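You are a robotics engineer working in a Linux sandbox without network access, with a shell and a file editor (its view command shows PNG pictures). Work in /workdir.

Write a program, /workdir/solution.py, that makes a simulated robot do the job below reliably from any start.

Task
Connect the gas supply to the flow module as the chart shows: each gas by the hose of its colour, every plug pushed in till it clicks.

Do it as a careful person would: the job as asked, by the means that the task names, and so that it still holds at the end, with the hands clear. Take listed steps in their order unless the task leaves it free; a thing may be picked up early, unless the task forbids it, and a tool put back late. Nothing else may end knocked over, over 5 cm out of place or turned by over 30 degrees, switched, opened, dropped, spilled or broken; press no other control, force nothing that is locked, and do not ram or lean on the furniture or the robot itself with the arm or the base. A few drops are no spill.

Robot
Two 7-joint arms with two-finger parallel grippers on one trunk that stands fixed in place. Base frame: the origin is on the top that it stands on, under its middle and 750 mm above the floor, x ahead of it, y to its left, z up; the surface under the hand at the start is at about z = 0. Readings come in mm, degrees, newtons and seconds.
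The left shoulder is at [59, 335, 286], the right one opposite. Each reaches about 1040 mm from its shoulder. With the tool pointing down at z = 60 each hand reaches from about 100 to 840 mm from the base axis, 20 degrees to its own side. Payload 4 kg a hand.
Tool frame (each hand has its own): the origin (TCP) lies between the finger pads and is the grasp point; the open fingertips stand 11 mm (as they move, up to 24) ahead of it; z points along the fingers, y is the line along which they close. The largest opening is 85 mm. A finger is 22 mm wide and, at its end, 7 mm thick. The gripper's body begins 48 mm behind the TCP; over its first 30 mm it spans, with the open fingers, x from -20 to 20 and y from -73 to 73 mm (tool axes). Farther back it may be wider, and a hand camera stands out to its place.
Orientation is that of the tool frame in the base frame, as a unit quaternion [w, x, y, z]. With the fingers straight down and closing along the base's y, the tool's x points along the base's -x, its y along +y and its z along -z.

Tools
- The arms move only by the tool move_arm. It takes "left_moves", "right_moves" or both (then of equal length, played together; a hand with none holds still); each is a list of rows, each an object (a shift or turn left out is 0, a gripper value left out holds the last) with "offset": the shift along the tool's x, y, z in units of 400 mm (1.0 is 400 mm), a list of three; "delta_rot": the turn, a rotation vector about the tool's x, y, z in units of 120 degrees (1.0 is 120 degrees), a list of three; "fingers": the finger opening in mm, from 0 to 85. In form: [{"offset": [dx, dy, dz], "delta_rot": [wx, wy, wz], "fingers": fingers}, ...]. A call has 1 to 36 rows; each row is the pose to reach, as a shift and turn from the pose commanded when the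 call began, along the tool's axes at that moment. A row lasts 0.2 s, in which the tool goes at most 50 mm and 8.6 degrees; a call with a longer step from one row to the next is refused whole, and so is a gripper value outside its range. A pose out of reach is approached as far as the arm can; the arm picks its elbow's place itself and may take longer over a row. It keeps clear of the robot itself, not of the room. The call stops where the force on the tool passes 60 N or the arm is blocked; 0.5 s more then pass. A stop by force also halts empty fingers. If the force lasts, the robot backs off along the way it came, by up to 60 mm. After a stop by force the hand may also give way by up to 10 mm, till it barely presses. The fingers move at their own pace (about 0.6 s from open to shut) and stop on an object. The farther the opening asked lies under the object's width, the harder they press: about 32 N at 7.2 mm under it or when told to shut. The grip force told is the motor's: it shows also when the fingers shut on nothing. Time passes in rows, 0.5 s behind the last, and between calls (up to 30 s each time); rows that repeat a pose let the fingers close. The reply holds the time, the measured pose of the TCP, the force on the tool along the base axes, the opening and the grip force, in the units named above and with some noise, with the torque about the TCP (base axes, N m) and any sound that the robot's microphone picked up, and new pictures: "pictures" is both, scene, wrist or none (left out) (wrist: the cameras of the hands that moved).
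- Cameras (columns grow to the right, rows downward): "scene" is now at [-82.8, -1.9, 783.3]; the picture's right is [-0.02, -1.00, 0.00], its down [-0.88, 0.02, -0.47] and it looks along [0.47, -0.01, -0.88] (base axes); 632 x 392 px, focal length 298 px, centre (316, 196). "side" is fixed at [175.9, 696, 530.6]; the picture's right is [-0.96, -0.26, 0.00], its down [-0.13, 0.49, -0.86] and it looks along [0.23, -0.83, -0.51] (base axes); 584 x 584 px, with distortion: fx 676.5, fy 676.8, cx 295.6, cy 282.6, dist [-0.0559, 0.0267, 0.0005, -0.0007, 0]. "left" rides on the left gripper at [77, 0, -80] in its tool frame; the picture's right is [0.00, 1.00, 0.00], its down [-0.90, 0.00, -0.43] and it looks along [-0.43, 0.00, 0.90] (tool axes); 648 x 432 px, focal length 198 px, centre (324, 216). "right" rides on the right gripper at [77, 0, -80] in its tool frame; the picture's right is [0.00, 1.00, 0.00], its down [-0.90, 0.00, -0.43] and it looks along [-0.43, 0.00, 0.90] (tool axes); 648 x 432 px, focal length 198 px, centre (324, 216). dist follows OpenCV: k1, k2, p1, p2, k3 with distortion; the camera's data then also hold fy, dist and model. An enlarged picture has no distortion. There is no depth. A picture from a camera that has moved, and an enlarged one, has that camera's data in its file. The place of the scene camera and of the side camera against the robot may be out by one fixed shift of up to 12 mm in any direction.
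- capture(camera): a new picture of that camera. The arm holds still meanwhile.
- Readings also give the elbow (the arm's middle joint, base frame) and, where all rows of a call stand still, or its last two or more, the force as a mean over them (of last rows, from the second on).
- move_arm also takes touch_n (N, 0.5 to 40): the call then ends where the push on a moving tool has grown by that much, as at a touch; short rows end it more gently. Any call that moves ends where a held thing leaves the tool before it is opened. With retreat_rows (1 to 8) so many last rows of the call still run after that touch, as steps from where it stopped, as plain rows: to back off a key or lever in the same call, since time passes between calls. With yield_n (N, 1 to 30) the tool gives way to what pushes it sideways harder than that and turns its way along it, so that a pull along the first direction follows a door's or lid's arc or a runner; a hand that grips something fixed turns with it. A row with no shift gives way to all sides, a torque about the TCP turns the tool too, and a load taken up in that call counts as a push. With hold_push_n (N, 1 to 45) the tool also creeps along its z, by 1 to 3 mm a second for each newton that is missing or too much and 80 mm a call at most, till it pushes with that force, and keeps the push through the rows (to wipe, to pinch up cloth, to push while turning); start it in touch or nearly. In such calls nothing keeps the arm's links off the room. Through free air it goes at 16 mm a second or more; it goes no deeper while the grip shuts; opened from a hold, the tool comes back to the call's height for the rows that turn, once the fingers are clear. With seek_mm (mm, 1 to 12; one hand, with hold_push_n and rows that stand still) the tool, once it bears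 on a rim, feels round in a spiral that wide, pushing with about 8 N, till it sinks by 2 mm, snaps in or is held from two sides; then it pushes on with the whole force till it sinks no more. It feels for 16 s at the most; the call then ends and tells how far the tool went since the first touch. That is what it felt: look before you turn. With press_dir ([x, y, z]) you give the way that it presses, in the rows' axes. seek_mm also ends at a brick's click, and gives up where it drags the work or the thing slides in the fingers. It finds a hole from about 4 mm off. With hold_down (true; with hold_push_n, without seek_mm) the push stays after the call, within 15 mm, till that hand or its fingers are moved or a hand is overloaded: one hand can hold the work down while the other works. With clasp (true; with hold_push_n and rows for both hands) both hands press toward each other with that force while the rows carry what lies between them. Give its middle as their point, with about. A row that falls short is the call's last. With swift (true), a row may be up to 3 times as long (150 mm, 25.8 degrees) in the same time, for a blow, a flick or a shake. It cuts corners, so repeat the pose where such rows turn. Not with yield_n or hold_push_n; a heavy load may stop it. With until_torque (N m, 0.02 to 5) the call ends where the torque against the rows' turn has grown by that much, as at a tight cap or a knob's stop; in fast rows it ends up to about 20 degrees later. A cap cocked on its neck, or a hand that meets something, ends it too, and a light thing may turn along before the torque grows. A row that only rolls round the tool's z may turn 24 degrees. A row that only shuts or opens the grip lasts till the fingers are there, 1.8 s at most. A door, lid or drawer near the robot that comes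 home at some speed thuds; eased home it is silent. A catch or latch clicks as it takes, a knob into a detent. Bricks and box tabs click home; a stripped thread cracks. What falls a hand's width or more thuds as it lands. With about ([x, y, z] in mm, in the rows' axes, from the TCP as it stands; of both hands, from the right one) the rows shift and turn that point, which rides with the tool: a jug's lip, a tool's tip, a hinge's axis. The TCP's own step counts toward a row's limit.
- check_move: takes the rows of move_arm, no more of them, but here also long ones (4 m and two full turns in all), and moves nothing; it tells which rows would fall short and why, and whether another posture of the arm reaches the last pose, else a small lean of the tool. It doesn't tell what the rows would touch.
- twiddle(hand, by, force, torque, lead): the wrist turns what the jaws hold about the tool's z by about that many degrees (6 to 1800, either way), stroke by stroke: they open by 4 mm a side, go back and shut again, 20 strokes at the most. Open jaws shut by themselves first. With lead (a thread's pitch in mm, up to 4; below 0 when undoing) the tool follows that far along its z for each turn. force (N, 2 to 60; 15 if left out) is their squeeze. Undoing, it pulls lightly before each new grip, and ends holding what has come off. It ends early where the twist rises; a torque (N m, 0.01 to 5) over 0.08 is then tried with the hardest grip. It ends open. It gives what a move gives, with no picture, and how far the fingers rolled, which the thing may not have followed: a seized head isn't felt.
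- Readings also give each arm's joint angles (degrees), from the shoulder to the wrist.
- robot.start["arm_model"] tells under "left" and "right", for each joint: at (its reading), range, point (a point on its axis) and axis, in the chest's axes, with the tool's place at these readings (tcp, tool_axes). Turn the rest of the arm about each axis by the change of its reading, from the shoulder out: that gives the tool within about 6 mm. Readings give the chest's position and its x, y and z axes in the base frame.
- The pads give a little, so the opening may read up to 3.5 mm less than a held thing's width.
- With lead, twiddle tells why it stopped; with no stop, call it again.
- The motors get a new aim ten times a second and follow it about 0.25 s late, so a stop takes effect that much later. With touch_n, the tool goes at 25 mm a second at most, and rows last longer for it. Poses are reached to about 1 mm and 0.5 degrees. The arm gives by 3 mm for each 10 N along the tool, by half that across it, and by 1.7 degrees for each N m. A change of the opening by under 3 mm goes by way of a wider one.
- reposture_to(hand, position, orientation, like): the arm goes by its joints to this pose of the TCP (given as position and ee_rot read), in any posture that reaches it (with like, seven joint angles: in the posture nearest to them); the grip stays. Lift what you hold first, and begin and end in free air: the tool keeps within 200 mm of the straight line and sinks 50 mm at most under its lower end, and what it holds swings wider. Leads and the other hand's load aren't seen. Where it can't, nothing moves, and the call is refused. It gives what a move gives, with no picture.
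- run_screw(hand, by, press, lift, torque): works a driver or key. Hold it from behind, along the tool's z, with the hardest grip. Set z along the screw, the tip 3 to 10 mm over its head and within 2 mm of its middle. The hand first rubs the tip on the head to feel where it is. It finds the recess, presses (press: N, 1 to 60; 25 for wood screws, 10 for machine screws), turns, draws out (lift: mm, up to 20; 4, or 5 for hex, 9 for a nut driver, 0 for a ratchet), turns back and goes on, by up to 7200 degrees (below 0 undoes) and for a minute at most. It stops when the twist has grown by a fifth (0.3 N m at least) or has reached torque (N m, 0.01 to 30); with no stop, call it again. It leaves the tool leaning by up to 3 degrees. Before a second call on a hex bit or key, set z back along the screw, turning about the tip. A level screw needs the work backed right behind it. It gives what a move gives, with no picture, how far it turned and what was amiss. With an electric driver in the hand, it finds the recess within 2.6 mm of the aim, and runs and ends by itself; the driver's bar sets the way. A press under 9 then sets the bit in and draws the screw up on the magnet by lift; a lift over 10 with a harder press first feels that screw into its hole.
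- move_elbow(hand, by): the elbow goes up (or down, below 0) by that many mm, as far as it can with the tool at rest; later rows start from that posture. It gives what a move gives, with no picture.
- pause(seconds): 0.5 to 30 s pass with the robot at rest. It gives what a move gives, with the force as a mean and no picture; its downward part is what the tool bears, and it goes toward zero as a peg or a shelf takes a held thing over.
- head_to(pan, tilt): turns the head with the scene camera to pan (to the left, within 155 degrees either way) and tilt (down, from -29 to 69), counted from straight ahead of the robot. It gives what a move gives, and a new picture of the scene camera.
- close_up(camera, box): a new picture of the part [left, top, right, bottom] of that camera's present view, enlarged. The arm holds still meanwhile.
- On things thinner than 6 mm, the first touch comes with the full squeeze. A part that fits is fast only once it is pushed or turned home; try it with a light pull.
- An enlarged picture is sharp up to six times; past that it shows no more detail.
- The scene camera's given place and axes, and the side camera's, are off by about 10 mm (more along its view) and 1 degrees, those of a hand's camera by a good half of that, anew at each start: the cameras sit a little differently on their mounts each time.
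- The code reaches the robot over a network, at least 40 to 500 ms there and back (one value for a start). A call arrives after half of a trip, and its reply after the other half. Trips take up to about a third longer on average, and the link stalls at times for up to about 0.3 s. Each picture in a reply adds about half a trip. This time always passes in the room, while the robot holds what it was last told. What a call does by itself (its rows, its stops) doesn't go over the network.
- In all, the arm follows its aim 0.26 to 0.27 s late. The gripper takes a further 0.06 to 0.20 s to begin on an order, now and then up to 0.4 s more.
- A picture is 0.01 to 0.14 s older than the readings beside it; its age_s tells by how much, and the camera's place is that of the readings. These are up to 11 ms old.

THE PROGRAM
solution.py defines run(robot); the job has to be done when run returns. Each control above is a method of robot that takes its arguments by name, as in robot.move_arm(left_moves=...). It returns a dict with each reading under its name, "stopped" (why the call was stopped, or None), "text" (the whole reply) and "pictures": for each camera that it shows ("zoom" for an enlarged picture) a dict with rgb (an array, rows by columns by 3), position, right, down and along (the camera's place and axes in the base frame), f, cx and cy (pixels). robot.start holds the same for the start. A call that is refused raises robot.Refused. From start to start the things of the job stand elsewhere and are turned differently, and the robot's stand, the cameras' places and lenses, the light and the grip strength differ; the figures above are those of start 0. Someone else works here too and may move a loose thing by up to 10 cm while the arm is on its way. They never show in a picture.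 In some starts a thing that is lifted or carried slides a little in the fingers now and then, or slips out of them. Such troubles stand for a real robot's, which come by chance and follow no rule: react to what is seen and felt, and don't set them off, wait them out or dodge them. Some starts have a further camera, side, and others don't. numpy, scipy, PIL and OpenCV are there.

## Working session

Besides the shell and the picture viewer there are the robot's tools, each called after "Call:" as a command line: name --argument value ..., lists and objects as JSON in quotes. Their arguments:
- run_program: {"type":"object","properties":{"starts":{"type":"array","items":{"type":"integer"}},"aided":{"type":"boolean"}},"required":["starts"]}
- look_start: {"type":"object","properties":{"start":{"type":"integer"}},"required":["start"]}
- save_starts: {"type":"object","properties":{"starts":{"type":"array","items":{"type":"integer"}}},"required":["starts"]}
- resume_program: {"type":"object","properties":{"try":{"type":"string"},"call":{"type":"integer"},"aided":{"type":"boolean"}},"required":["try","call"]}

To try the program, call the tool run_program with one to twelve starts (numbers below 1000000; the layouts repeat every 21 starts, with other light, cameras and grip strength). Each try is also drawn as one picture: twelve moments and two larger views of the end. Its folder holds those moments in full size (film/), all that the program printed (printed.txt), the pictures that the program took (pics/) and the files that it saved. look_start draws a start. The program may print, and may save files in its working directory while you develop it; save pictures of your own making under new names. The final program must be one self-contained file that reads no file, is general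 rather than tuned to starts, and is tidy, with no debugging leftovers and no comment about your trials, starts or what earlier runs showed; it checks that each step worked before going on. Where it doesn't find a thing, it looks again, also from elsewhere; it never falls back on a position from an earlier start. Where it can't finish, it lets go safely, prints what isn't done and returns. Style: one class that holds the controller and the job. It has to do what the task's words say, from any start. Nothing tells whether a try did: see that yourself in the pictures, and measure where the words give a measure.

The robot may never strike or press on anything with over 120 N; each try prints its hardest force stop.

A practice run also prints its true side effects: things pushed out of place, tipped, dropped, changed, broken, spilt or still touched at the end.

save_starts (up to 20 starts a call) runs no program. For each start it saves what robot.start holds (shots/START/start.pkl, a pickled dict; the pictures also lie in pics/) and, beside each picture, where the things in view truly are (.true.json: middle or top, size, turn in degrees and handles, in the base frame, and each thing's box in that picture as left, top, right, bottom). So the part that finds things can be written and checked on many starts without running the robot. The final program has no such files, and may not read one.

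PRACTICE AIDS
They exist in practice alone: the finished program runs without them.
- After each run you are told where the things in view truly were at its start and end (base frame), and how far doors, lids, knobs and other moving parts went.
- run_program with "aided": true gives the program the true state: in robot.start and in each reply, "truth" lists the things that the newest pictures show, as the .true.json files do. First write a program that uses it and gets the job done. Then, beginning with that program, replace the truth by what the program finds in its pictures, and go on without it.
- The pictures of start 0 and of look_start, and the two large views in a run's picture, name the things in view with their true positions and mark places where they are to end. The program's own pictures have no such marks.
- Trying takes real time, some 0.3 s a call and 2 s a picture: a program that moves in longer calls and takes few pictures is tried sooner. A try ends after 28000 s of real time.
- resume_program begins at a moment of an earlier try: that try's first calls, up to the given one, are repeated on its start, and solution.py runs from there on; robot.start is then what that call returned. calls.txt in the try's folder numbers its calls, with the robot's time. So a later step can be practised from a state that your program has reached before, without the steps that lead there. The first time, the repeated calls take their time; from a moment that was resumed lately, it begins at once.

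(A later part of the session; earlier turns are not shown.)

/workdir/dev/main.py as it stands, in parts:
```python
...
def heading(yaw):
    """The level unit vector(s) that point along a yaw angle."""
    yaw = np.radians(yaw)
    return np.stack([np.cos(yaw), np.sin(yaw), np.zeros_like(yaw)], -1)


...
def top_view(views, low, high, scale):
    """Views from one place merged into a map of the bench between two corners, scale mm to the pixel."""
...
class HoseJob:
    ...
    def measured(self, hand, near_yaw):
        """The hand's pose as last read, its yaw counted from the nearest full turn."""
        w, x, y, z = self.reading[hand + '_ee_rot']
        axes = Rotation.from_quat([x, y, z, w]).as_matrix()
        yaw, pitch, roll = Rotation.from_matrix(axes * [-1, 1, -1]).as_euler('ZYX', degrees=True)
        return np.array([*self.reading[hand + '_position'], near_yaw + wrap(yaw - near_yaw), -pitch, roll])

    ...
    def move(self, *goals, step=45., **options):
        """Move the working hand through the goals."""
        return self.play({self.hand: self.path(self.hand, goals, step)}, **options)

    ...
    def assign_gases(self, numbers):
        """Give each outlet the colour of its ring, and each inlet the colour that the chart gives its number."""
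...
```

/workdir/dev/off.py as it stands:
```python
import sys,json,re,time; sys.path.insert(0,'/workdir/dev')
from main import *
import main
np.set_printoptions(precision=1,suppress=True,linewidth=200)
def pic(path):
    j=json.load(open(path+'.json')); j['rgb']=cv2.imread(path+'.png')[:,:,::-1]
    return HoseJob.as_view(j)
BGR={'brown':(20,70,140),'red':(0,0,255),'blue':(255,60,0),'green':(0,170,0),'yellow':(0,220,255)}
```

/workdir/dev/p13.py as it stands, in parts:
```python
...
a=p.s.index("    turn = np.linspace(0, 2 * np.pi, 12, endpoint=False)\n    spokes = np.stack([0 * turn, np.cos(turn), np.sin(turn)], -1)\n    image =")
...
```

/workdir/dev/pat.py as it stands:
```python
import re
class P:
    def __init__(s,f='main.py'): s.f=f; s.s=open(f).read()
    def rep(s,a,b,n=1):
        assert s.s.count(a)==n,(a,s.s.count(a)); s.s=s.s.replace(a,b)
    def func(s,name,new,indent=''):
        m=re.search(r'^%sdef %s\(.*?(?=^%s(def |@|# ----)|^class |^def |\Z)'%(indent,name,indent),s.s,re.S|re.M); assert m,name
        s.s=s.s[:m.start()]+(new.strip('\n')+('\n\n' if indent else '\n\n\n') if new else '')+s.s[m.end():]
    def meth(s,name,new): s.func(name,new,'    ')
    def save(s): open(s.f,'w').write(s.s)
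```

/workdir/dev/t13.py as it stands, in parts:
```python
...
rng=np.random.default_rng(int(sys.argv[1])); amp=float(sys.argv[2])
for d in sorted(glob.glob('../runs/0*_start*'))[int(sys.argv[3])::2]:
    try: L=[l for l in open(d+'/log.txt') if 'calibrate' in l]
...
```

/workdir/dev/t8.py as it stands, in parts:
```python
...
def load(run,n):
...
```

View /tmp/a.png

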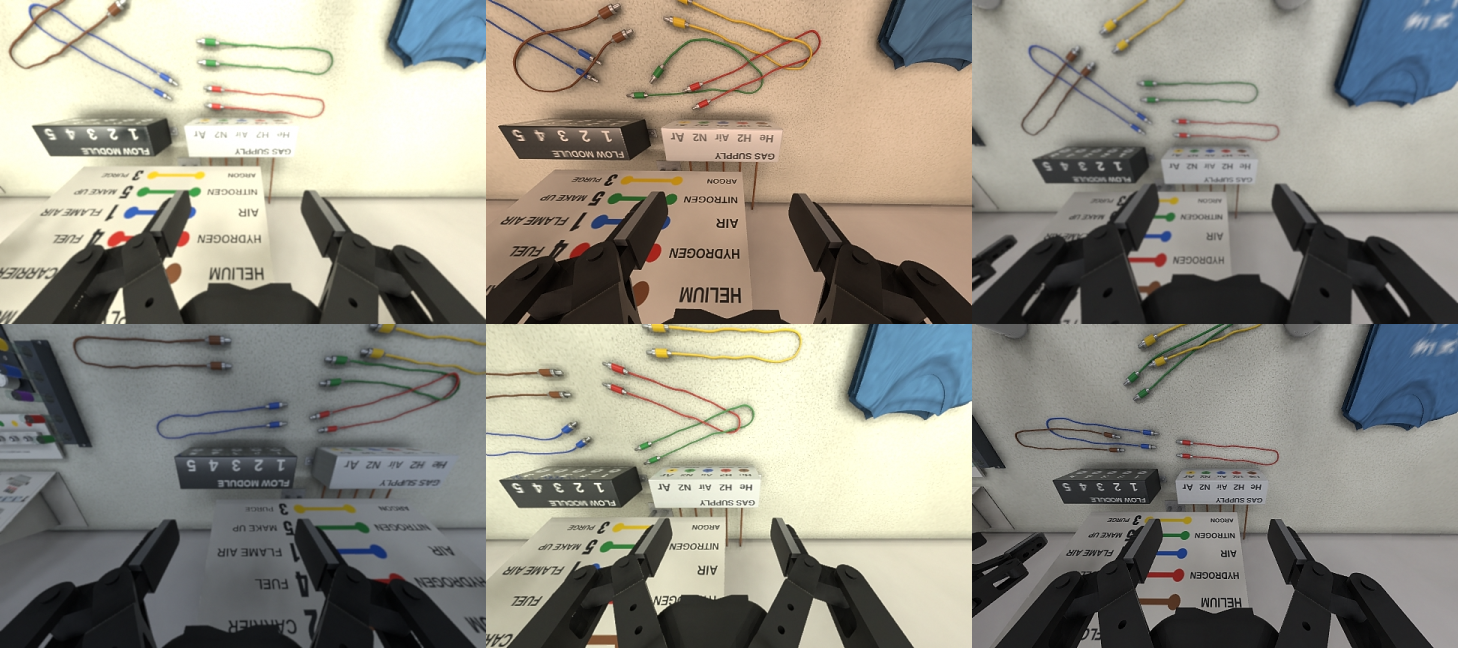

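Call:
run_program --starts '[2096,2061,2090,2066,2028,2042,2067,2076,2086,2062]' --aided true

```text
start 2096: the program ran to its end; ended at 191 s after 93 calls; force stops 0; side effects: none; picture: runs/031_start2096/film.png
truly, at the start (base frame, mm): brown hose middle [246.0, -262.0, 5.0]; brown hose plug middle [162.0, -123.0, 7.0], turned 15.0 degrees; brown hose plug middle [203.0, -102.0, 7.0], turned -152.0 degrees; red hose middle [389.0, 246.0, 3.0]; red hose plug middle [354.0, 85.0, 7.0], turned 175.0 degrees; red hose plug middle [394.0, 82.0, 7.0], turned -5.0 degrees; blue hose middle [271.0, -178.0, 3.0]; blue hose plug middle [333.0, -25.0, 7.0], turned 150.0 degrees; blue hose plug middle [367.0, -47.0, 7.0], turned 152.0 degrees; green hose middle [289.0, 240.0, 3.0]; green hose plug middle [260.0, 79.0, 7.0], turned -3.0 degrees; green hose plug middle [299.0, 77.0, 7.0], turned 175.0 degrees; yellow hose middle [145.0, 144.0, 3.0]; yellow hose plug middle [135.0, -20.0, 7.0], turned -177.0 degrees; yellow hose plug middle [175.0, -17.0, 7.0], turned -177.0 degrees; green banded collection tube middle [396.0, -565.0, 48.0], turned -90.0 degrees
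truly, at the end (base frame, mm): brown hose middle [240.0, -163.0, 11.0]; brown hose plug middle [413.0, -129.0, 40.0], turned -92.0 degrees; brown hose plug middle [159.0, 2.0, 7.0], turned 29.0 degrees; red hose middle [389.0, 245.0, 3.0]; red hose plug middle [355.0, 85.0, 7.0], turned -7.0 degrees; red hose plug middle [394.0, 82.0, 7.0], turned -5.0 degrees; blue hose middle [289.0, -154.0, 3.0]; blue hose plug middle [374.0, -14.0, 7.0], turned 146.0 degrees; blue hose plug middle [384.0, -26.0, 7.0], turned 154.0 degrees; green hose middle [284.0, 190.0, 3.0]; green hose plug middle [267.0, 15.0, 7.0], turned -6.0 degrees; green hose plug middle [296.0, 44.0, 7.0], turned -14.0 degrees; yellow hose middle [282.0, -11.0, 12.0]; yellow hose plug middle [118.0, -38.0, 7.0], turned 161.0 degrees; yellow hose plug middle [413.0, -175.0, 41.0], turned -75.0 degrees; red banded collection tube middle [358.0, -565.0, 48.0], turned -90.0 degrees
Not done: [True, 'right', 10, np.float32(1.63), 'yellow', True, True, 'left', 10, np.float32(1.36), 'brown', True, True].

start 2061: the program ran to its end; ended at 175 s after 91 calls; force stops 0; side effects: none; picture: runs/031_start2061/film.png
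truly, at the start (base frame, mm): brown hose middle [286.0, -388.0, 3.0]; brown hose plug middle [264.0, -225.0, 7.0], turned 0.0 degrees; brown hose plug middle [305.0, -225.0, 7.0], turned 178.0 degrees; red hose middle [327.0, 64.0, 4.0]; red hose plug middle [256.0, -83.0, 7.0], turned -18.0 degrees; red hose plug middle [293.0, -96.0, 7.0], turned -19.0 degrees; blue hose middle [417.0, -381.0, 3.0]; blue hose plug middle [374.0, -235.0, 7.0], turned 28.0 degrees; blue hose plug middle [410.0, -215.0, 7.0], turned -152.0 degrees; green hose middle [382.0, 95.0, 4.0]; green hose plug middle [421.0, -64.0, 7.0], turned 21.0 degrees; green hose plug middle [458.0, -50.0, 7.0], turned 21.0 degrees; yellow hose middle [216.0, 178.0, 3.0]; yellow hose plug middle [191.0, 16.0, 7.0], turned 178.0 degrees; yellow hose plug middle [231.0, 15.0, 7.0], turned 178.0 degrees; green banded collection tube middle [446.0, -615.0, 48.0], turned -90.0 degrees
truly, at the end (base frame, mm): brown hose middle [306.0, -264.0, 9.0]; brown hose plug middle [266.0, -101.0, 7.0], turned -12.0 degrees; brown hose plug middle [463.0, -179.0, 41.0], turned -118.0 degrees; red hose middle [327.0, 64.0, 4.0]; red hose plug middle [256.0, -83.0, 7.0], turned -18.0 degrees; red hose plug middle [293.0, -96.0, 7.0], turned -19.0 degrees; blue hose middle [417.0, -381.0, 3.0]; blue hose plug middle [374.0, -235.0, 7.0], turned 28.0 degrees; blue hose plug middle [410.0, -215.0, 7.0], turned -152.0 degrees; green hose middle [382.0, 95.0, 4.0]; green hose plug middle [421.0, -64.0, 7.0], turned 21.0 degrees; green hose plug middle [458.0, -50.0, 7.0], turned 21.0 degrees; yellow hose middle [321.0, 106.0, 10.0]; yellow hose plug middle [463.0, 13.0, 41.0], turned 23.0 degrees; yellow hose plug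 middle [222.0, -23.0, 7.0], turned 144.0 degrees; purple banded collection tube middle [370.0, -615.0, 48.0], turned -90.0 degrees
Not done: [True, 'right', 10, np.float32(1.5), 'yellow', True, True, 'left', 10, np.float32(1.56), 'brown', True, True].

start 2090: the program ran to its end; ended at 162 s after 93 calls; force stops 0; side effects: none; picture: runs/031_start2090/film.png
truly, at the start (base frame, mm): brown hose middle [297.0, -210.0, 6.0]; brown hose plug middle [216.0, -71.0, 7.0], turned 21.0 degrees; brown hose plug middle [255.0, -57.0, 7.0], turned -160.0 degrees; red hose middle [306.0, 241.0, 5.0]; red hose plug middle [350.0, 82.0, 7.0], turned -161.0 degrees; red hose plug middle [388.0, 100.0, 7.0], turned 22.0 degrees; blue hose middle [231.0, -291.0, 3.0]; blue hose plug middle [293.0, -140.0, 7.0], turned -29.0 degrees; blue hose plug middle [328.0, -160.0, 7.0], turned 150.0 degrees; green hose middle [322.0, 125.0, 4.0]; green hose plug middle [324.0, 2.0, 7.0], turned 44.0 degrees; green hose plug middle [369.0, -53.0, 7.0], turned 2.0 degrees; yellow hose middle [257.0, 222.0, 4.0]; yellow hose plug middle [193.0, 71.0, 7.0], turned -20.0 degrees; yellow hose plug middle [231.0, 60.0, 7.0], turned -11.0 degrees
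truly, at the end (base frame, mm): brown hose middle [296.0, -210.0, 6.0]; brown hose plug middle [215.0, -71.0, 7.0], turned 19.0 degrees; brown hose plug middle [235.0, -74.0, 7.0], turned 39.0 degrees; red hose middle [309.0, 242.0, 9.0]; red hose plug middle [413.0, 201.0, 41.0], turned -83.0 degrees; red hose plug middle [410.0, 88.0, 7.0], turned -156.0 degrees; blue hose middle [228.0, -291.0, 3.0]; blue hose plug middle [290.0, -140.0, 7.0], turned -35.0 degrees; blue hose plug middle [328.0, -159.0, 7.0], turned -29.0 degrees; green hose middle [321.0, -86.0, 12.0]; green hose plug middle [413.0, -267.0, 41.0], turned 82.0 degrees; green hose plug middle [418.0, -85.0, 7.0], turned -1.0 degrees; yellow hose middle [253.0, 207.0, 4.0]; yellow hose plug middle [192.0, 64.0, 7.0], turned -10.0 degrees; yellow hose plug middle [223.0, 40.0, 7.0], turned -17.0 degrees; red banded collection tube middle [358.0, -565.0, 48.0], turned -90.0 degrees
Not done: [True, 'right', 10, np.float32(1.5), 'green', True, True, 'left', 10, np.float32(1.39), 'red', True, True].

start 2066: the program ran to its end; ended at 174 s after 93 calls; force stops 0; side effects: none; picture: runs/031_start2066/film.png
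truly, at the start (base frame, mm): brown hose middle [302.0, -293.0, 4.0]; brown hose plug middle [188.0, -175.0, 7.0], turned -134.0 degrees; brown hose plug middle [220.0, -151.0, 7.0], turned -129.0 degrees; red hose middle [375.0, 231.0, 3.0]; red hose plug middle [347.0, 70.0, 7.0], turned 177.0 degrees; red hose plug middle [387.0, 68.0, 7.0], turned -2.0 degrees; blue hose middle [256.0, -176.0, 3.0]; blue hose plug middle [338.0, -35.0, 7.0], turned -37.0 degrees; blue hose plug middle [370.0, -59.0, 7.0], turned -36.0 degrees; green hose middle [271.0, 154.0, 3.0]; green hose plug middle [251.0, -9.0, 7.0], turned 0.0 degrees; green hose plug middle [290.0, -9.0, 7.0], turned 178.0 degrees; yellow hose middle [79.0, 79.0, 3.0]; yellow hose plug middle [137.0, -74.0, 7.0], turned -152.0 degrees; yellow hose plug middle [173.0, -55.0, 7.0], turned -152.0 degrees; green banded collection tube middle [396.0, -565.0, 48.0], turned -90.0 degrees
truly, at the end (base frame, mm): brown hose middle [297.0, -144.0, 5.0]; brown hose plug middle [217.0, -7.0, 7.0], turned 28.0 degrees; brown hose plug middle [238.0, 12.0, 7.0], turned 19.0 degrees; red hose middle [375.0, 231.0, 3.0]; red hose plug middle [347.0, 70.0, 7.0], turned 178.0 degrees; red hose plug middle [387.0, 68.0, 7.0], turned -2.0 degrees; blue hose middle [305.0, -26.0, 10.0]; blue hose plug middle [413.0, 155.0, 40.0], turned -89.0 degrees; blue hose plug middle [418.0, -48.0, 7.0], turned 160.0 degrees; green hose middle [276.0, 115.0, 3.0]; green hose plug middle [271.0, -44.0, 7.0], turned 2.0 degrees; green hose plug middle [285.0, -51.0, 7.0], turned 0.0 degrees; yellow hose middle [281.0, -44.0, 16.0]; yellow hose plug middle [126.0, -133.0, 7.0], turned -30.0 degrees; yellow hose plug middle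 [413.0, -175.0, 40.0], turned -84.0 degrees; red banded collection tube middle [358.0, -565.0, 48.0], turned -90.0 degrees
Not done: [True, 'right', 10, np.float32(1.58), 'yellow', True, True, 'left', 10, np.float32(1.32), 'blue', True, True].

start 2028: the program ran to its end; ended at 180 s after 95 calls; force stops 0; side effects: none; picture: runs/031_start2028/film.png
truly, at the start (base frame, mm): brown hose middle [235.0, -372.0, 3.0]; brown hose plug middle [216.0, -209.0, 7.0], turned 0.0 degrees; brown hose plug middle [257.0, -209.0, 7.0], turned 177.0 degrees; red hose middle [327.0, 194.0, 4.0]; red hose plug middle [350.0, 24.0, 7.0], turned 14.0 degrees; red hose plug middle [381.0, 50.0, 7.0], turned 6.0 degrees; blue hose middle [368.0, -242.0, 3.0]; blue hose plug middle [330.0, -83.0, 7.0], turned 6.0 degrees; blue hose plug middle [370.0, -78.0, 7.0], turned -174.0 degrees; green hose middle [278.0, 196.0, 3.0]; green hose plug middle [246.0, 35.0, 7.0], turned 177.0 degrees; green hose plug middle [286.0, 33.0, 7.0], turned -175.0 degrees; yellow hose middle [233.0, 269.0, 3.0]; yellow hose plug middle [195.0, 110.0, 7.0], turned 173.0 degrees; yellow hose plug middle [235.0, 106.0, 7.0], turned 173.0 degrees
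truly, at the end (base frame, mm): brown hose middle [284.0, -270.0, 9.0]; brown hose plug middle [222.0, -180.0, 7.0], turned -27.0 degrees; brown hose plug middle [413.0, -129.0, 41.0], turned -131.0 degrees; red hose middle [317.0, 223.0, 9.0]; red hose plug middle [412.0, 201.0, 40.0], turned 88.0 degrees; red hose plug middle [407.0, 55.0, 7.0], turned 19.0 degrees; blue hose middle [368.0, -242.0, 3.0]; blue hose plug middle [330.0, -83.0, 7.0], turned 6.0 degrees; blue hose plug middle [370.0, -78.0, 7.0], turned -174.0 degrees; green hose middle [280.0, 195.0, 3.0]; green hose plug middle [245.0, 34.0, 7.0], turned 178.0 degrees; green hose plug middle [286.0, 33.0, 7.0], turned -175.0 degrees; yellow hose middle [226.0, 269.0, 3.0]; yellow hose plug middle [195.0, 110.0, 7.0], turned -3.0 degrees; yellow hose plug middle [230.0, 105.0, 7.0], turned -173.0 degrees; red banded collection tube middle [358.0, -565.0, 48.0], turned -90.0 degrees
Not done: [True, 'right', 10, np.float32(1.44), 'red', True, True, 'left', 10, np.float32(1.6), 'brown', True, True].

start 2042: the program ran to its end; ended at 182 s after 95 calls; force stops 0; side effects: none; picture: runs/031_start2042/film.png
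truly, at the start (base frame, mm): brown hose middle [310.0, -173.0, 3.0]; brown hose plug middle [210.0, -43.0, 7.0], turned 30.0 degrees; brown hose plug middle [246.0, -22.0, 7.0], turned -152.0 degrees; red hose middle [356.0, 232.0, 3.0]; red hose plug middle [352.0, 72.0, 7.0], turned 4.0 degrees; red hose plug middle [394.0, 69.0, 7.0], turned 7.0 degrees; blue hose middle [370.0, -199.0, 4.0]; blue hose plug middle [320.0, -46.0, 7.0], turned 13.0 degrees; blue hose plug middle [362.0, -36.0, 7.0], turned -167.0 degrees; green hose middle [268.0, 234.0, 5.0]; green hose plug middle [267.0, 68.0, 7.0], turned -179.0 degrees; green hose plug middle [308.0, 78.0, 7.0], turned -172.0 degrees; yellow hose middle [264.0, 225.0, 5.0]; yellow hose plug middle [170.0, 88.0, 7.0], turned 153.0 degrees; yellow hose plug middle [209.0, 74.0, 7.0], turned 153.0 degrees
truly, at the end (base frame, mm): brown hose middle [331.0, -184.0, 9.0]; brown hose plug middle [413.0, -129.0, 41.0], turned -97.0 degrees; brown hose plug middle [245.0, -22.0, 7.0], turned 55.0 degrees; red hose middle [363.0, 217.0, 3.0]; red hose plug middle [371.0, 46.0, 7.0], turned 12.0 degrees; red hose plug middle [394.0, 66.0, 7.0], turned -173.0 degrees; blue hose middle [375.0, -175.0, 4.0]; blue hose plug middle [336.0, -11.0, 7.0], turned 18.0 degrees; blue hose plug middle [365.0, -23.0, 7.0], turned -162.0 degrees; green hose middle [319.0, -36.0, 13.0]; green hose plug middle [246.0, 49.0, 7.0], turned -178.0 degrees; green hose plug middle [413.0, -267.0, 40.0], turned -85.0 degrees; yellow hose middle [283.0, 195.0, 4.0]; yellow hose plug middle [172.0, 81.0, 7.0], turned 121.0 degrees; yellow hose plug middle [199.0, 64.0, 7.0], turned -43.0 degrees; red banded collection tube middle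 [358.0, -565.0, 48.0], turned -90.0 degrees
Not done: [True, 'right', 10, np.float32(1.56), 'green', True, True, 'left', 10, np.float32(1.35), 'brown', True, True].

start 2067: the program ran to its end; ended at 180 s after 92 calls; force stops 0; side effects: none; picture: runs/031_start2067/film.png
truly, at the start (base frame, mm): brown hose middle [186.0, -213.0, 3.0]; brown hose plug middle [165.0, -50.0, 7.0], turned 0.0 degrees; brown hose plug middle [206.0, -50.0, 7.0], turned 178.0 degrees; red hose middle [305.0, 170.0, 6.0]; red hose plug middle [354.0, 26.0, 7.0], turned -154.0 degrees; red hose plug middle [413.0, 35.0, 7.0], turned 37.0 degrees; blue hose middle [289.0, -362.0, 3.0]; blue hose plug middle [279.0, -198.0, 7.0], turned -4.0 degrees; blue hose plug middle [320.0, -201.0, 7.0], turned 176.0 degrees; green hose middle [248.0, 270.0, 4.0]; green hose plug middle [266.0, 106.0, 7.0], turned -161.0 degrees; green hose plug middle [301.0, 116.0, 7.0], turned -174.0 degrees; yellow hose middle [252.0, 202.0, 4.0]; yellow hose plug middle [146.0, 77.0, 7.0], turned -31.0 degrees; yellow hose plug middle [174.0, 58.0, 7.0], turned -33.0 degrees; green banded collection tube middle [396.0, -565.0, 48.0], turned -90.0 degrees
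truly, at the end (base frame, mm): brown hose middle [184.0, -199.0, 3.0]; brown hose plug middle [164.0, -42.0, 7.0], turned -4.0 degrees; brown hose plug middle [210.0, -31.0, 7.0], turned -178.0 degrees; red hose middle [304.0, 178.0, 10.0]; red hose plug middle [413.0, 201.0, 40.0], turned -80.0 degrees; red hose plug middle [413.0, 35.0, 7.0], turned 70.0 degrees; blue hose middle [297.0, -180.0, 8.0]; blue hose plug middle [286.0, -20.0, 7.0], turned -15.0 degrees; blue hose plug middle [413.0, -83.0, 40.0], turned -178.0 degrees; green hose middle [233.0, 284.0, 4.0]; green hose plug middle [251.0, 106.0, 7.0], turned -170.0 degrees; green hose plug middle [325.0, 177.0, 17.0], turned 83.0 degrees; yellow hose middle [245.0, 206.0, 4.0]; yellow hose plug middle [146.0, 77.0, 7.0], turned -28.0 degrees; yellow hose plug middle [174.0, 58.0, 7.0], turned -35.0 degrees; red banded collection tube middle [358.0, -565.0, 48.0], turned -90.0 degrees
Not done: [True, 'right', 10, np.float32(1.58), 'red', True, True, 'left', 10, np.float32(1.6), 'blue', True, True].

start 2076: the program ran to its end; ended at 185 s after 92 calls; force stops 0; side effects: none; picture: runs/031_start2076/film.png
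truly, at the start (base frame, mm): brown hose middle [335.0, -328.0, 4.0]; brown hose plug middle [323.0, -167.0, 7.0], turned 169.0 degrees; brown hose plug middle [364.0, -164.0, 7.0], turned 179.0 degrees; red hose middle [377.0, 205.0, 3.0]; red hose plug middle [342.0, 45.0, 7.0], turned 175.0 degrees; red hose plug middle [382.0, 42.0, 7.0], turned -5.0 degrees; blue hose middle [315.0, -221.0, 3.0]; blue hose plug middle [315.0, -53.0, 7.0], turned -7.0 degrees; blue hose plug middle [354.0, -67.0, 7.0], turned 175.0 degrees; green hose middle [128.0, 76.0, 13.0]; green hose plug middle [185.0, -75.0, 7.0], turned 32.0 degrees; green hose plug middle [220.0, -58.0, 7.0], turned 28.0 degrees; yellow hose middle [84.0, 143.0, 4.0]; yellow hose plug middle [114.0, -20.0, 7.0], turned 26.0 degrees; yellow hose plug middle [152.0, -2.0, 7.0], turned -10.0 degrees; green banded collection tube middle [396.0, -565.0, 48.0], turned -90.0 degrees
truly, at the end (base frame, mm): brown hose middle [315.0, -254.0, 3.0]; brown hose plug middle [287.0, -75.0, 7.0], turned -2.0 degrees; brown hose plug middle [386.0, -114.0, 7.0], turned 172.0 degrees; red hose middle [377.0, 206.0, 3.0]; red hose plug middle [342.0, 46.0, 7.0], turned 175.0 degrees; red hose plug middle [382.0, 42.0, 7.0], turned -5.0 degrees; blue hose middle [280.0, 6.0, 12.0]; blue hose plug middle [413.0, 155.0, 41.0], turned -103.0 degrees; blue hose plug middle [426.0, -40.0, 7.0], turned 128.0 degrees; green hose middle [236.0, 110.0, 13.0]; green hose plug middle [413.0, 109.0, 40.0], turned 90.0 degrees; green hose plug middle [326.0, 30.0, 7.0], turned 23.0 degrees; yellow hose middle [126.0, -23.0, 4.0]; yellow hose plug middle [79.0, -195.0, 7.0], turned 175.0 degrees; yellow hose plug middle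 [225.0, -164.0, 7.0], turned -157.0 degrees; red banded collection tube middle [358.0, -565.0, 48.0], turned -90.0 degrees
Not done: [True, 'right', 10, np.float32(1.59), 'green', True, True, 'left', 10, np.float32(1.5), 'blue', True, True].

start 2086: the program ran to its end; ended at 170 s after 93 calls; force stops 0; side effects: none; picture: runs/031_start2086/film.png
truly, at the start (base frame, mm): brown hose middle [189.0, -348.0, 4.0]; brown hose plug middle [239.0, -197.0, 7.0], turned -29.0 degrees; brown hose plug middle [270.0, -203.0, 7.0], turned -26.0 degrees; red hose middle [333.0, 178.0, 3.0]; red hose plug middle [333.0, 14.0, 7.0], turned -173.0 degrees; red hose plug middle [373.0, 19.0, 7.0], turned 8.0 degrees; blue hose middle [248.0, -273.0, 3.0]; blue hose plug middle [316.0, -123.0, 7.0], turned -34.0 degrees; blue hose plug middle [356.0, -149.0, 7.0], turned 153.0 degrees; green hose middle [147.0, 56.0, 3.0]; green hose plug middle [167.0, -106.0, 7.0], turned 14.0 degrees; green hose plug middle [205.0, -97.0, 7.0], turned -167.0 degrees; yellow hose middle [52.0, 128.0, 3.0]; yellow hose plug middle [118.0, -22.0, 7.0], turned -149.0 degrees; yellow hose plug middle [153.0, -1.0, 7.0], turned -149.0 degrees; green banded collection tube middle [396.0, -615.0, 48.0], turned -90.0 degrees
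truly, at the end (base frame, mm): brown hose middle [201.0, -260.0, 4.0]; brown hose plug middle [251.0, -111.0, 7.0], turned -27.0 degrees; brown hose plug middle [268.0, -107.0, 7.0], turned 174.0 degrees; red hose middle [337.0, 203.0, 9.0]; red hose plug middle [413.0, 151.0, 40.0], turned -66.0 degrees; red hose plug middle [373.0, 19.0, 7.0], turned 179.0 degrees; blue hose middle [298.0, -80.0, 13.0]; blue hose plug middle [413.0, 105.0, 40.0], turned -100.0 degrees; blue hose plug middle [409.0, -114.0, 7.0], turned 155.0 degrees; green hose middle [147.0, 57.0, 3.0]; green hose plug middle [167.0, -106.0, 7.0], turned 14.0 degrees; green hose plug middle [205.0, -95.0, 7.0], turned 11.0 degrees; yellow hose middle [52.0, 128.0, 3.0]; yellow hose plug middle [118.0, -22.0, 7.0], turned -149.0 degrees; yellow hose plug middle [153.0, -1.0, 7.0], turned -149.0 degrees; red banded collection tube middle [358.0, -615.0, 48.0], turned -90.0 degrees
Not done: [True, 'right', 10, np.float32(1.57), 'red', True, True, 'left', 10, np.float32(1.55), 'blue', True, True].

start 2062: the program ran to its end; ended at 195 s after 94 calls; force stops 0; side effects: none; picture: runs/031_start2062/film.png
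truly, at the start (base frame, mm): brown hose middle [233.0, -236.0, 5.0]; brown hose plug middle [170.0, -86.0, 7.0], turned -168.0 degrees; brown hose plug middle [209.0, -73.0, 7.0], turned -165.0 degrees; red hose middle [364.0, 171.0, 3.0]; red hose plug middle [348.0, 14.0, 7.0], turned 170.0 degrees; red hose plug middle [388.0, 7.0, 7.0], turned -10.0 degrees; blue hose middle [244.0, -237.0, 13.0]; blue hose plug middle [297.0, -85.0, 7.0], turned -20.0 degrees; blue hose plug middle [335.0, -101.0, 7.0], turned -33.0 degrees; green hose middle [277.0, 204.0, 7.0]; green hose plug middle [267.0, 42.0, 7.0], turned -7.0 degrees; green hose plug middle [311.0, 46.0, 7.0], turned -169.0 degrees; yellow hose middle [204.0, 180.0, 6.0]; yellow hose plug middle [110.0, 41.0, 7.0], turned 148.0 degrees; yellow hose plug middle [151.0, 35.0, 7.0], turned 168.0 degrees
truly, at the end (base frame, mm): brown hose middle [264.0, -157.0, 3.0]; brown hose plug middle [181.0, -16.0, 7.0], turned -130.0 degrees; brown hose plug middle [200.0, -14.0, 7.0], turned -143.0 degrees; red hose middle [364.0, 171.0, 3.0]; red hose plug middle [348.0, 14.0, 7.0], turned 170.0 degrees; red hose plug middle [388.0, 7.0, 7.0], turned -10.0 degrees; blue hose middle [289.0, 7.0, 31.0]; blue hose plug middle [413.0, 155.0, 40.0], turned -86.0 degrees; blue hose plug middle [413.0, -83.0, 40.0], turned -90.0 degrees; green hose middle [277.0, 204.0, 7.0]; green hose plug middle [267.0, 42.0, 7.0], turned -7.0 degrees; green hose plug middle [311.0, 46.0, 7.0], turned -169.0 degrees; yellow hose middle [204.0, 180.0, 6.0]; yellow hose plug middle [110.0, 41.0, 7.0], turned 148.0 degrees; yellow hose plug middle [151.0, 35.0, 7.0], turned 168.0 degrees; red banded collection tube middle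 [358.0, -565.0, 48.0], turned -90.0 degrees
Not done: [True, 'right', 10, np.float32(1.64), 'blue', True, True, 'left', 10, np.float32(1.55), 'blue', True, True].
```

```bash
cd /workdir/runs; for d in 031_* 025_*; do echo "$d $(grep -h INSPECT $d/log.txt | sed 's/.*INSPECT//; s/None,\? \?//g; s/d0.*//' | tr '\n' ' ') push $(grep -c ' push False' $d/log.txt) calib $(grep -c calibrate $d/log.txt)"; done; cd ../dev; cmp main.py main_v9.py; sed -n '/^def ring_likeness/,/^def ring_colours/p' main.py; sed -n '/    def prepare/,$p' main.py
```

```text
031_start2028  0 True [0.8, ]   1 True [0.4, ]   push 0 calib 2
031_start2042  1 True [0.4]   1 True [0.6, 0.6]   push 0 calib 2
031_start2061  0 True [0.0]   1 True [0.8, ]   push 0 calib 2
031_start2062  1 True [-0.2, ]   0 True [-0.4, ]   push 0 calib 2
031_start2066  1 True [0.0, ]   0 True [0.0, ]   push 0 calib 2
031_start2067  0 True [0.0, ]   1 True [0.0, ]   push 1 calib 2
031_start2076  0 True [0.2, ]   0 True [0.0, 0.0, ]   push 0 calib 2
031_start2086  0 True [-0.2, ]   0 True [0.4, 0.2, ]   push 0 calib 2
031_start2090  1 True [0.0]   0 True [0.2, ]   push 0 calib 2
031_start2096  1 True [0.2, ]   1 True [0.6, 0.2, ]   push 0 calib 2
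025_start1001  0 True [0.4, ]   1 True [0.2, ]   push 1 calib 2
025_start1002  0 True [-0.6, ]   0 True [-0.2, -0.4, ]   push 0 calib 2
025_start1003  0 True [0.2, ]   0 True [0.2, 0.0, ]   push 0 calib 2
025_start1004  1 True [-0.4, ]   1 True [0.4, 0.0, ]   push 1 calib 2
025_start1005  0 True [0.0, ]   0 True [0.4, 0.4, ]   push 0 calib 2
025_start1006  0 True [-0.2]   1 True [0.2, ]   push 0 calib 2
025_start1008  0 True [-0.2]   1 True [0.0, ]   push 0 calib 2
025_start1009  1 True [-0.2, ]   1 True [0.6, 0.2, ]   push 0 calib 2
025_start1010  0 True [0.2, ]   1 True [-0.2, ]   push 0 calib 2
025_start1011  0 True [-0.2]   1 True [0.0, ]   push 0 calib 2
025_start1012  1 True [-0.2, ]   1 True [0.6, 0.6, ]   push 0 calib 2
025_start43  1 True [-0.2, ]   1 True [0.0, 0.2, ]   push 0 calib 2
def ring_likeness(view, centres):
    """How much the view looks, at each of these points, like an upright ring with a dark hole."""
    turn = np.linspace(0, 2 * np.pi, 12, endpoint=False)
    spokes = np.stack([0 * turn, np.cos(turn), np.sin(turn)], -1)
    middle, ring, around = (np.log(sample(view, view.image, centres[:, None] + offsets) + 12)
                            for offsets in (np.zeros((1, 3)), 9 * spokes, 16.5 * spokes))
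    step = ring - around
    mean_step = step.mean(1, keepdims=True)
    weakest = np.sort((step * mean_step).sum(2) / (np.linalg.norm(mean_step, axis=2) + 1e-6), 1)[:, 1]
    mottle = np.linalg.norm(ring - ring.mean(1, keepdims=True), axis=2).mean(1)
    return np.clip(np.minimum(weakest - mottle, 2 * (ring - middle).mean(1).max(1)), 0, .6).astype(np.float32)


def find_boxes(view):
    """Both rows of ringed sockets in one view, as [supply, flow module]; None if they don't show.

    The camera may sit a little higher or lower than it is said to, so the rows are sought at several scales.
    """
    xs, ys = np.arange(300., 680., 2.), np.arange(-540., 540., 2.)
    centres = grid(xs, ys, [SOCKET_HEIGHT])
    score = ring_likeness(view, centres).reshape(len(xs), len(ys))
    score = ndimage.maximum_filter(score, 3) + cv2.GaussianBlur(score, (0, 0), 1) / 4
    likely = np.argsort(-score.ravel())[:600]
    index, yaws, scales = grid(likely, np.arange(-24, 25, 1.5), np.arange(.84, 1.2, .015)).T
    middles, pitches = centres[index.astype(int)], SOCKET_PITCH * scales[:, None] * heading(yaws + 90)
    places = middles[:, None] + (2 - np.arange(5))[:, None] * pitches[:, None]
    each = lookup(score, ((places[..., :2] - [xs[0], ys[0]]) / 2 + .5)[..., ::-1])
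    merit = each.mean(1) + each.min(1)
    boxes = []
    for _ in range(2):
        best = merit.argmax()
        if merit[best] < .4 or each[best].min() < .2:
            return None
        boxes.append(np.append(view.eye + (middles[best] - view.eye) / scales[best], yaws[best]))
        merit[np.linalg.norm(middles - middles[best], axis=1) < 5 * SOCKET_PITCH] = 0
    return np.array(sorted(boxes, key=lambda box: -np.ptp(ring_colours(view, box), axis=1).mean()))


def ring_colours(view, box):
    def prepare(self):
        """Read the chart and find the sockets. Gives what is amiss, or None."""
        self.park_both()
        numbers = self.read_chart()
        if not numbers:
            return 'the chart could not be read'
        for hand in HANDS:
            if not any(self.calibrate(hand, *viewpoint) for viewpoint in SOCKET_VIEWPOINTS):
                return 'the sockets could not be found'
        if not any(self.assign_gases(numbers) for _ in range(2)):
            return 'the colours of the outlets could not be told'
        return None

    def connect_all(self):
        """Connect plug after plug, looking afresh each time. Gives what is amiss, or None."""
        fruitless = 0
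        for _ in range(MOST_STEPS):
            if len(self.seated) == len(self.gas) or self.heard_pop or fruitless == 2:
                self.heard_pop = False
                if all([self.inspect(0), self.inspect(1)]) and len(self.seated) == len(self.gas):
                    return None
            if len(self.seated) == len(self.gas):
                continue
            top = self.survey(*BENCH_VIEWPOINTS[fruitless])
            plugs = self.loose_plugs(top)
            grip = self.next_grip(top, plugs + (self.hidden_plugs(top, plugs) if fruitless > 1 else []))
            fruitless = 0 if grip else fruitless + 1
            if grip:
                self.handle(top, grip)
            elif fruitless == len(BENCH_VIEWPOINTS):
                break
        missing = [f"{colour} to {('the supply', f'inlet {socket[1] + 1}')[socket[0]]}"
                   for socket, colour in self.gas.items() if socket not in self.seated]
        return 'not connected: ' + ', '.join(missing) if missing else 'a plug may not be fully home'

    def run(self):
        """Do the whole job, take the hands clear and say how it stands."""
        try:
            trouble = self.prepare() or self.connect_all()
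        except self.robot.Refused as refusal:
            trouble = f'the robot refused a call ({refusal})'
            if self.hand:
                self.let_go()
        self.park_both()
        print(f'Not done: {trouble}.' if trouble else 'All five hoses are connected.')


def run(robot):
    HoseJob(robot).run()
```

```bash
cd /workdir/dev; cat > p15.py <<'E'
from pat import P
p=P()
p.rep("def assign_gases(self, numbers):","def assign_gases(self, numbers, distance):")
p.rep("""        self.move(np.array([*(supply[:3] - 90 * heading(supply[3]) + [0, 0, 110]), supply[3], 12., 0.]), rest=3)
""","""        stand = supply[:3] - distance * heading(supply[3]) + [0, 0, 110]
        self.move(np.array([*stand, supply[3], 12., 0.]), rest=3)
""")
p.rep("any(self.assign_gases(numbers) for _ in range(2))","any(self.assign_gases(numbers, distance) for distance in (90, 125, 70))")
p.save()
E
python p15.py; awk 'length>120{print FNR": "$0}' main.py; cp main.py main_v10.py; cp main.py ../solution.py; python -c "import ast;ast.parse(open('../solution.py').read())"; grep -n "open(\|print(\|pickle\|imwrite\|truth" ../solution.py
```

```text
1232:        print(f'Not done: {trouble}.' if trouble else 'All five hoses are connected.')
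```

Call:
run_program --starts '[3023,3003,3004,3005,3007,3011]'

```text
start 3023: the simulator could not run this start; take another

start 3003: the program ran to its end; ended at 2017 s after 1112 calls; force stops 0; side effects: none; picture: runs/032_start3003/film.png
truly, at the start (base frame, mm): brown hose middle [336.0, -364.0, 4.0]; brown hose plug middle [327.0, -201.0, 7.0], turned -58.0 degrees; brown hose plug middle [369.0, -202.0, 7.0], turned -30.0 degrees; red hose middle [368.0, 268.0, 3.0]; red hose plug middle [338.0, 107.0, 7.0], turned -3.0 degrees; red hose plug middle [378.0, 105.0, 7.0], turned -3.0 degrees; blue hose middle [336.0, -249.0, 3.0]; blue hose plug middle [275.0, -98.0, 7.0], turned 11.0 degrees; blue hose plug middle [314.0, -85.0, 7.0], turned 16.0 degrees; green hose middle [327.0, 100.0, 4.0]; green hose plug middle [373.0, -22.0, 7.0], turned -19.0 degrees; green hose plug middle [409.0, -35.0, 7.0], turned 160.0 degrees; yellow hose middle [221.0, 111.0, 3.0]; yellow hose plug middle [152.0, -38.0, 7.0], turned 162.0 degrees; yellow hose plug middle [190.0, -50.0, 7.0], turned 162.0 degrees; green banded collection tube middle [396.0, -565.0, 48.0], turned -90.0 degrees
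truly, at the end (base frame, mm): brown hose middle [295.0, 55.0, 27.0]; brown hose plug middle [412.0, 247.0, 40.0], turned -92.0 degrees; brown hose plug middle [413.0, -129.0, 40.0], turned -75.0 degrees; red hose middle [309.0, -8.0, 26.0]; red hose plug middle [412.0, 201.0, 40.0], turned 106.0 degrees; red hose plug middle [413.0, -221.0, 40.0], turned 89.0 degrees; blue hose middle [280.0, 31.0, 18.0]; blue hose plug middle [413.0, 156.0, 40.0], turned 86.0 degrees; blue hose plug middle [413.0, -83.0, 40.0], turned -82.0 degrees; green hose middle [329.0, -55.0, 24.0]; green hose plug middle [413.0, -267.0, 40.0], turned -96.0 degrees; green hose plug middle [413.0, 109.0, 40.0], turned 89.0 degrees; yellow hose middle [329.0, -6.0, 19.0]; yellow hose plug middle [413.0, 63.0, 40.0], turned 88.0 degrees; yellow hose plug middle [413.0, -175.0, 40.0], turned 90.0 degrees; red banded collection tube middle [358.0, -565.0, 48.0], turned -90.0 degrees
All five hoses are connected.

start 3004: the program ran to its end; ended at 824 s after 405 calls; force stops 0; side effects: none; picture: runs/032_start3004/film.png
truly, at the start (base frame, mm): brown hose middle [296.0, -279.0, 3.0]; brown hose plug middle [253.0, -121.0, 7.0], turned 8.0 degrees; brown hose plug middle [293.0, -115.0, 7.0], turned -174.0 degrees; red hose middle [386.0, 195.0, 3.0]; red hose plug middle [410.0, 36.0, 7.0], turned 11.0 degrees; red hose plug middle [451.0, 42.0, 7.0], turned 15.0 degrees; blue hose middle [443.0, -318.0, 3.0]; blue hose plug middle [385.0, -179.0, 7.0], turned 38.0 degrees; blue hose plug middle [417.0, -154.0, 7.0], turned -143.0 degrees; green hose middle [351.0, 251.0, 5.0]; green hose plug middle [305.0, 90.0, 7.0], turned -15.0 degrees; green hose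 plug middle [342.0, 94.0, 7.0], turned -13.0 degrees; yellow hose middle [122.0, 92.0, 3.0]; yellow hose plug middle [112.0, -71.0, 7.0], turned -176.0 degrees; yellow hose plug middle [152.0, -68.0, 7.0], turned -176.0 degrees
truly, at the end (base frame, mm): brown hose middle [336.0, 48.0, 15.0]; brown hose plug middle [463.0, 247.0, 40.0], turned -88.0 degrees; brown hose plug middle [463.0, -129.0, 40.0], turned -89.0 degrees; red hose middle [406.0, -23.0, 21.0]; red hose plug middle [463.0, 201.0, 40.0], turned -100.0 degrees; red hose plug middle [463.0, -221.0, 39.0], turned -121.0 degrees; blue hose middle [394.0, -19.0, 21.0]; blue hose plug middle [463.0, 155.0, 40.0], turned -90.0 degrees; blue hose plug middle [463.0, -83.0, 40.0], turned 89.0 degrees; green hose middle [393.0, -62.0, 24.0]; green hose plug middle [463.0, -266.0, 40.0], turned -88.0 degrees; green hose plug middle [463.0, 109.0, 40.0], turned -80.0 degrees; yellow hose middle [313.0, -53.0, 16.0]; yellow hose plug middle [463.0, -175.0, 40.0], turned 94.0 degrees; yellow hose plug middle [463.0, 63.0, 40.0], turned -84.0 degrees; purple banded collection tube middle [370.0, -565.0, 48.0], turned -90.0 degrees
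All five hoses are connected.

start 3005: the program ran to its end; ended at 879 s after 427 calls; force stops 0; side effects: none; picture: runs/032_start3005/film.png
truly, at the start (base frame, mm): brown hose middle [354.0, -318.0, 4.0]; brown hose plug middle [267.0, -178.0, 7.0], turned 19.0 degrees; brown hose plug middle [306.0, -163.0, 7.0], turned 21.0 degrees; red hose middle [404.0, 148.0, 3.0]; red hose plug middle [376.0, -9.0, 7.0], turned 168.0 degrees; red hose plug middle [417.0, -18.0, 7.0], turned -12.0 degrees; blue hose middle [331.0, -328.0, 4.0]; blue hose plug middle [358.0, -168.0, 7.0], turned -24.0 degrees; blue hose plug middle [398.0, -179.0, 7.0], turned -8.0 degrees; green hose middle [321.0, 144.0, 4.0]; green hose plug middle [301.0, -19.0, 7.0], turned -4.0 degrees; green hose plug middle [341.0, -18.0, 7.0], turned 2.0 degrees; yellow hose middle [245.0, 71.0, 3.0]; yellow hose plug middle [156.0, -67.0, 7.0], turned 153.0 degrees; yellow hose plug middle [192.0, -83.0, 7.0], turned 154.0 degrees; green banded collection tube middle [446.0, -615.0, 48.0], turned -90.0 degrees
truly, at the end (base frame, mm): brown hose middle [348.0, 0.0, 19.0]; brown hose plug middle [462.0, -179.0, 40.0], turned -52.0 degrees; brown hose plug middle [463.0, 197.0, 40.0], turned 92.0 degrees; red hose middle [364.0, -65.0, 20.0]; red hose plug middle [463.0, -271.0, 40.0], turned 92.0 degrees; red hose plug middle [463.0, 151.0, 40.0], turned -92.0 degrees; blue hose middle [325.0, 5.0, 15.0]; blue hose plug middle [463.0, 105.0, 40.0], turned -85.0 degrees; blue hose plug middle [463.0, -133.0, 40.0], turned -88.0 degrees; green hose middle [338.0, -111.0, 19.0]; green hose plug middle [463.0, -317.0, 41.0], turned 83.0 degrees; green hose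 plug middle [463.0, 59.0, 40.0], turned -78.0 degrees; yellow hose middle [314.0, -105.0, 16.0]; yellow hose plug middle [463.0, -225.0, 40.0], turned -86.0 degrees; yellow hose plug middle [463.0, 13.0, 40.0], turned 166.0 degrees; purple banded collection tube middle [370.0, -615.0, 48.0], turned -90.0 degrees
All five hoses are connected.

start 3007: the program ran to its end; ended at 836 s after 418 calls; force stops 0; side effects: none; picture: runs/032_start3007/film.png
truly, at the start (base frame, mm): brown hose middle [233.0, -236.0, 5.0]; brown hose plug middle [170.0, -86.0, 7.0], turned -168.0 degrees; brown hose plug middle [209.0, -73.0, 7.0], turned -165.0 degrees; red hose middle [364.0, 171.0, 3.0]; red hose plug middle [348.0, 14.0, 7.0], turned 170.0 degrees; red hose plug middle [388.0, 7.0, 7.0], turned -10.0 degrees; blue hose middle [244.0, -237.0, 13.0]; blue hose plug middle [296.0, -86.0, 7.0], turned -20.0 degrees; blue hose plug middle [335.0, -101.0, 7.0], turned -33.0 degrees; green hose middle [277.0, 204.0, 7.0]; green hose plug middle [267.0, 42.0, 7.0], turned -7.0 degrees; green hose plug middle [311.0, 46.0, 7.0], turned -169.0 degrees; yellow hose middle [205.0, 179.0, 6.0]; yellow hose plug middle [110.0, 41.0, 7.0], turned 148.0 degrees; yellow hose plug middle [151.0, 35.0, 7.0], turned 168.0 degrees
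truly, at the end (base frame, mm): brown hose middle [307.0, 59.0, 23.0]; brown hose plug middle [413.0, -129.0, 40.0], turned 90.0 degrees; brown hose plug middle [413.0, 247.0, 40.0], turned 90.0 degrees; red hose middle [309.0, -11.0, 21.0]; red hose plug middle [413.0, -221.0, 40.0], turned 103.0 degrees; red hose plug middle [413.0, 201.0, 40.0], turned 92.0 degrees; blue hose middle [329.0, 60.0, 26.0]; blue hose plug middle [413.0, 155.0, 40.0], turned -91.0 degrees; blue hose plug middle [413.0, -83.0, 40.0], turned -90.0 degrees; green hose middle [325.0, -70.0, 19.0]; green hose plug middle [413.0, -267.0, 40.0], turned -67.0 degrees; green hose plug middle [413.0, 109.0, 40.0], turned -88.0 degrees; yellow hose middle [349.0, -62.0, 16.0]; yellow hose plug middle [413.0, -175.0, 40.0], turned -88.0 degrees; yellow hose plug middle [413.0, 63.0, 40.0], turned -88.0 degrees; red banded collection tube middle [358.0, -565.0, 48.0], turned -90.0 degrees
All five hoses are connected.

start 3011: the program ran to its end; ended at 866 s after 411 calls; force stops 0; side effects: none; picture: runs/032_start3011/film.png
truly, at the start (base frame, mm): brown hose middle [302.0, -293.0, 4.0]; brown hose plug middle [188.0, -175.0, 7.0], turned -134.0 degrees; brown hose plug middle [220.0, -151.0, 7.0], turned -129.0 degrees; red hose middle [375.0, 231.0, 3.0]; red hose plug middle [347.0, 70.0, 7.0], turned 177.0 degrees; red hose plug middle [387.0, 68.0, 7.0], turned -2.0 degrees; blue hose middle [256.0, -176.0, 3.0]; blue hose plug middle [338.0, -35.0, 7.0], turned -37.0 degrees; blue hose plug middle [370.0, -59.0, 7.0], turned -36.0 degrees; green hose middle [271.0, 154.0, 3.0]; green hose plug middle [251.0, -9.0, 7.0], turned 0.0 degrees; green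 hose plug middle [290.0, -9.0, 7.0], turned 178.0 degrees; yellow hose middle [79.0, 79.0, 3.0]; yellow hose plug middle [137.0, -74.0, 7.0], turned -152.0 degrees; yellow hose plug middle [173.0, -55.0, 7.0], turned -152.0 degrees
truly, at the end (base frame, mm): brown hose middle [294.0, 53.0, 27.0]; brown hose plug middle [413.0, -129.0, 40.0], turned 93.0 degrees; brown hose plug middle [413.0, 247.0, 40.0], turned -91.0 degrees; red hose middle [321.0, -11.0, 25.0]; red hose plug middle [413.0, 201.0, 40.0], turned -90.0 degrees; red hose plug middle [413.0, -221.0, 40.0], turned -87.0 degrees; blue hose middle [296.0, -26.0, 15.0]; blue hose plug middle [413.0, 155.0, 40.0], turned -86.0 degrees; blue hose plug middle [413.0, -83.0, 40.0], turned -88.0 degrees; green hose middle [293.0, -67.0, 13.0]; green hose plug middle [413.0, -267.0, 40.0], turned 91.0 degrees; green hose plug middle [413.0, 109.0, 40.0], turned -88.0 degrees; yellow hose middle [263.0, -53.0, 15.0]; yellow hose plug middle [413.0, -175.0, 40.0], turned -79.0 degrees; yellow hose plug middle [413.0, 63.0, 40.0], turned -92.0 degrees; red banded collection tube middle [358.0, -565.0, 48.0], turned -90.0 degrees
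All five hoses are connected.
```

```bash
cd /workdir/runs/032_start3003; cat printed.txt; grep -c check_move calls.txt; ls pics | grep -c zoom.png; cat > /workdir/dev/rs.py <<'E'
# rebuild survey maps from the pictures of a clean run: rs.py RUN first count step
from off import *
import glob
d='../runs/'+sys.argv[1]; Z=sorted(glob.glob(d+'/pics/*_zoom.json'))
J=[json.load(open(z)) for z in Z]; S=[]; k=0
while k<len(Z)-3:
    if J[k]['position'][2]>420 and J[k]['position'][2]<520 and all(np.abs(np.array(J[k+i]['position'])-J[k]['position']).max()<2 for i in range(4)): S.append(k); k+=4
    else: k+=1
print(len(S),'surveys')
ims=[]
for n in map(int,sys.argv[2:]):
    top=top_view([pic(Z[S[n]+i][:-5]) for i in range(4)],(0,-400),(470,400),1.)
    im=cv2.resize(np.clip(top.image[:,:,::-1]*160,0,255).astype(np.uint8),(400,235),interpolation=cv2.INTER_AREA); cv2.putText(im,f"{n} {Z[S[n]].split('/')[-1][:4]}",(4,228),0,.5,(255,0,255),2); ims.append(im)
while len(ims)%4: ims.append(ims[0]*0)
if ims: cv2.imwrite('/tmp/a.png',np.vstack([np.hstack(ims[i:i+4]) for i in range(0,len(ims),4)]))
E
cd /workdir/dev; for s in 3003 3004 3005 3007 3011; do python rs.py 032_start$s; done; python rs.py 032_start3003 $(seq 0 3 45) 2>&1 | tail -1
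```

```text
All five hoses are connected.
45
323
57 surveys
15 surveys
19 surveys
16 surveys
17 surveys
57 surveys
```

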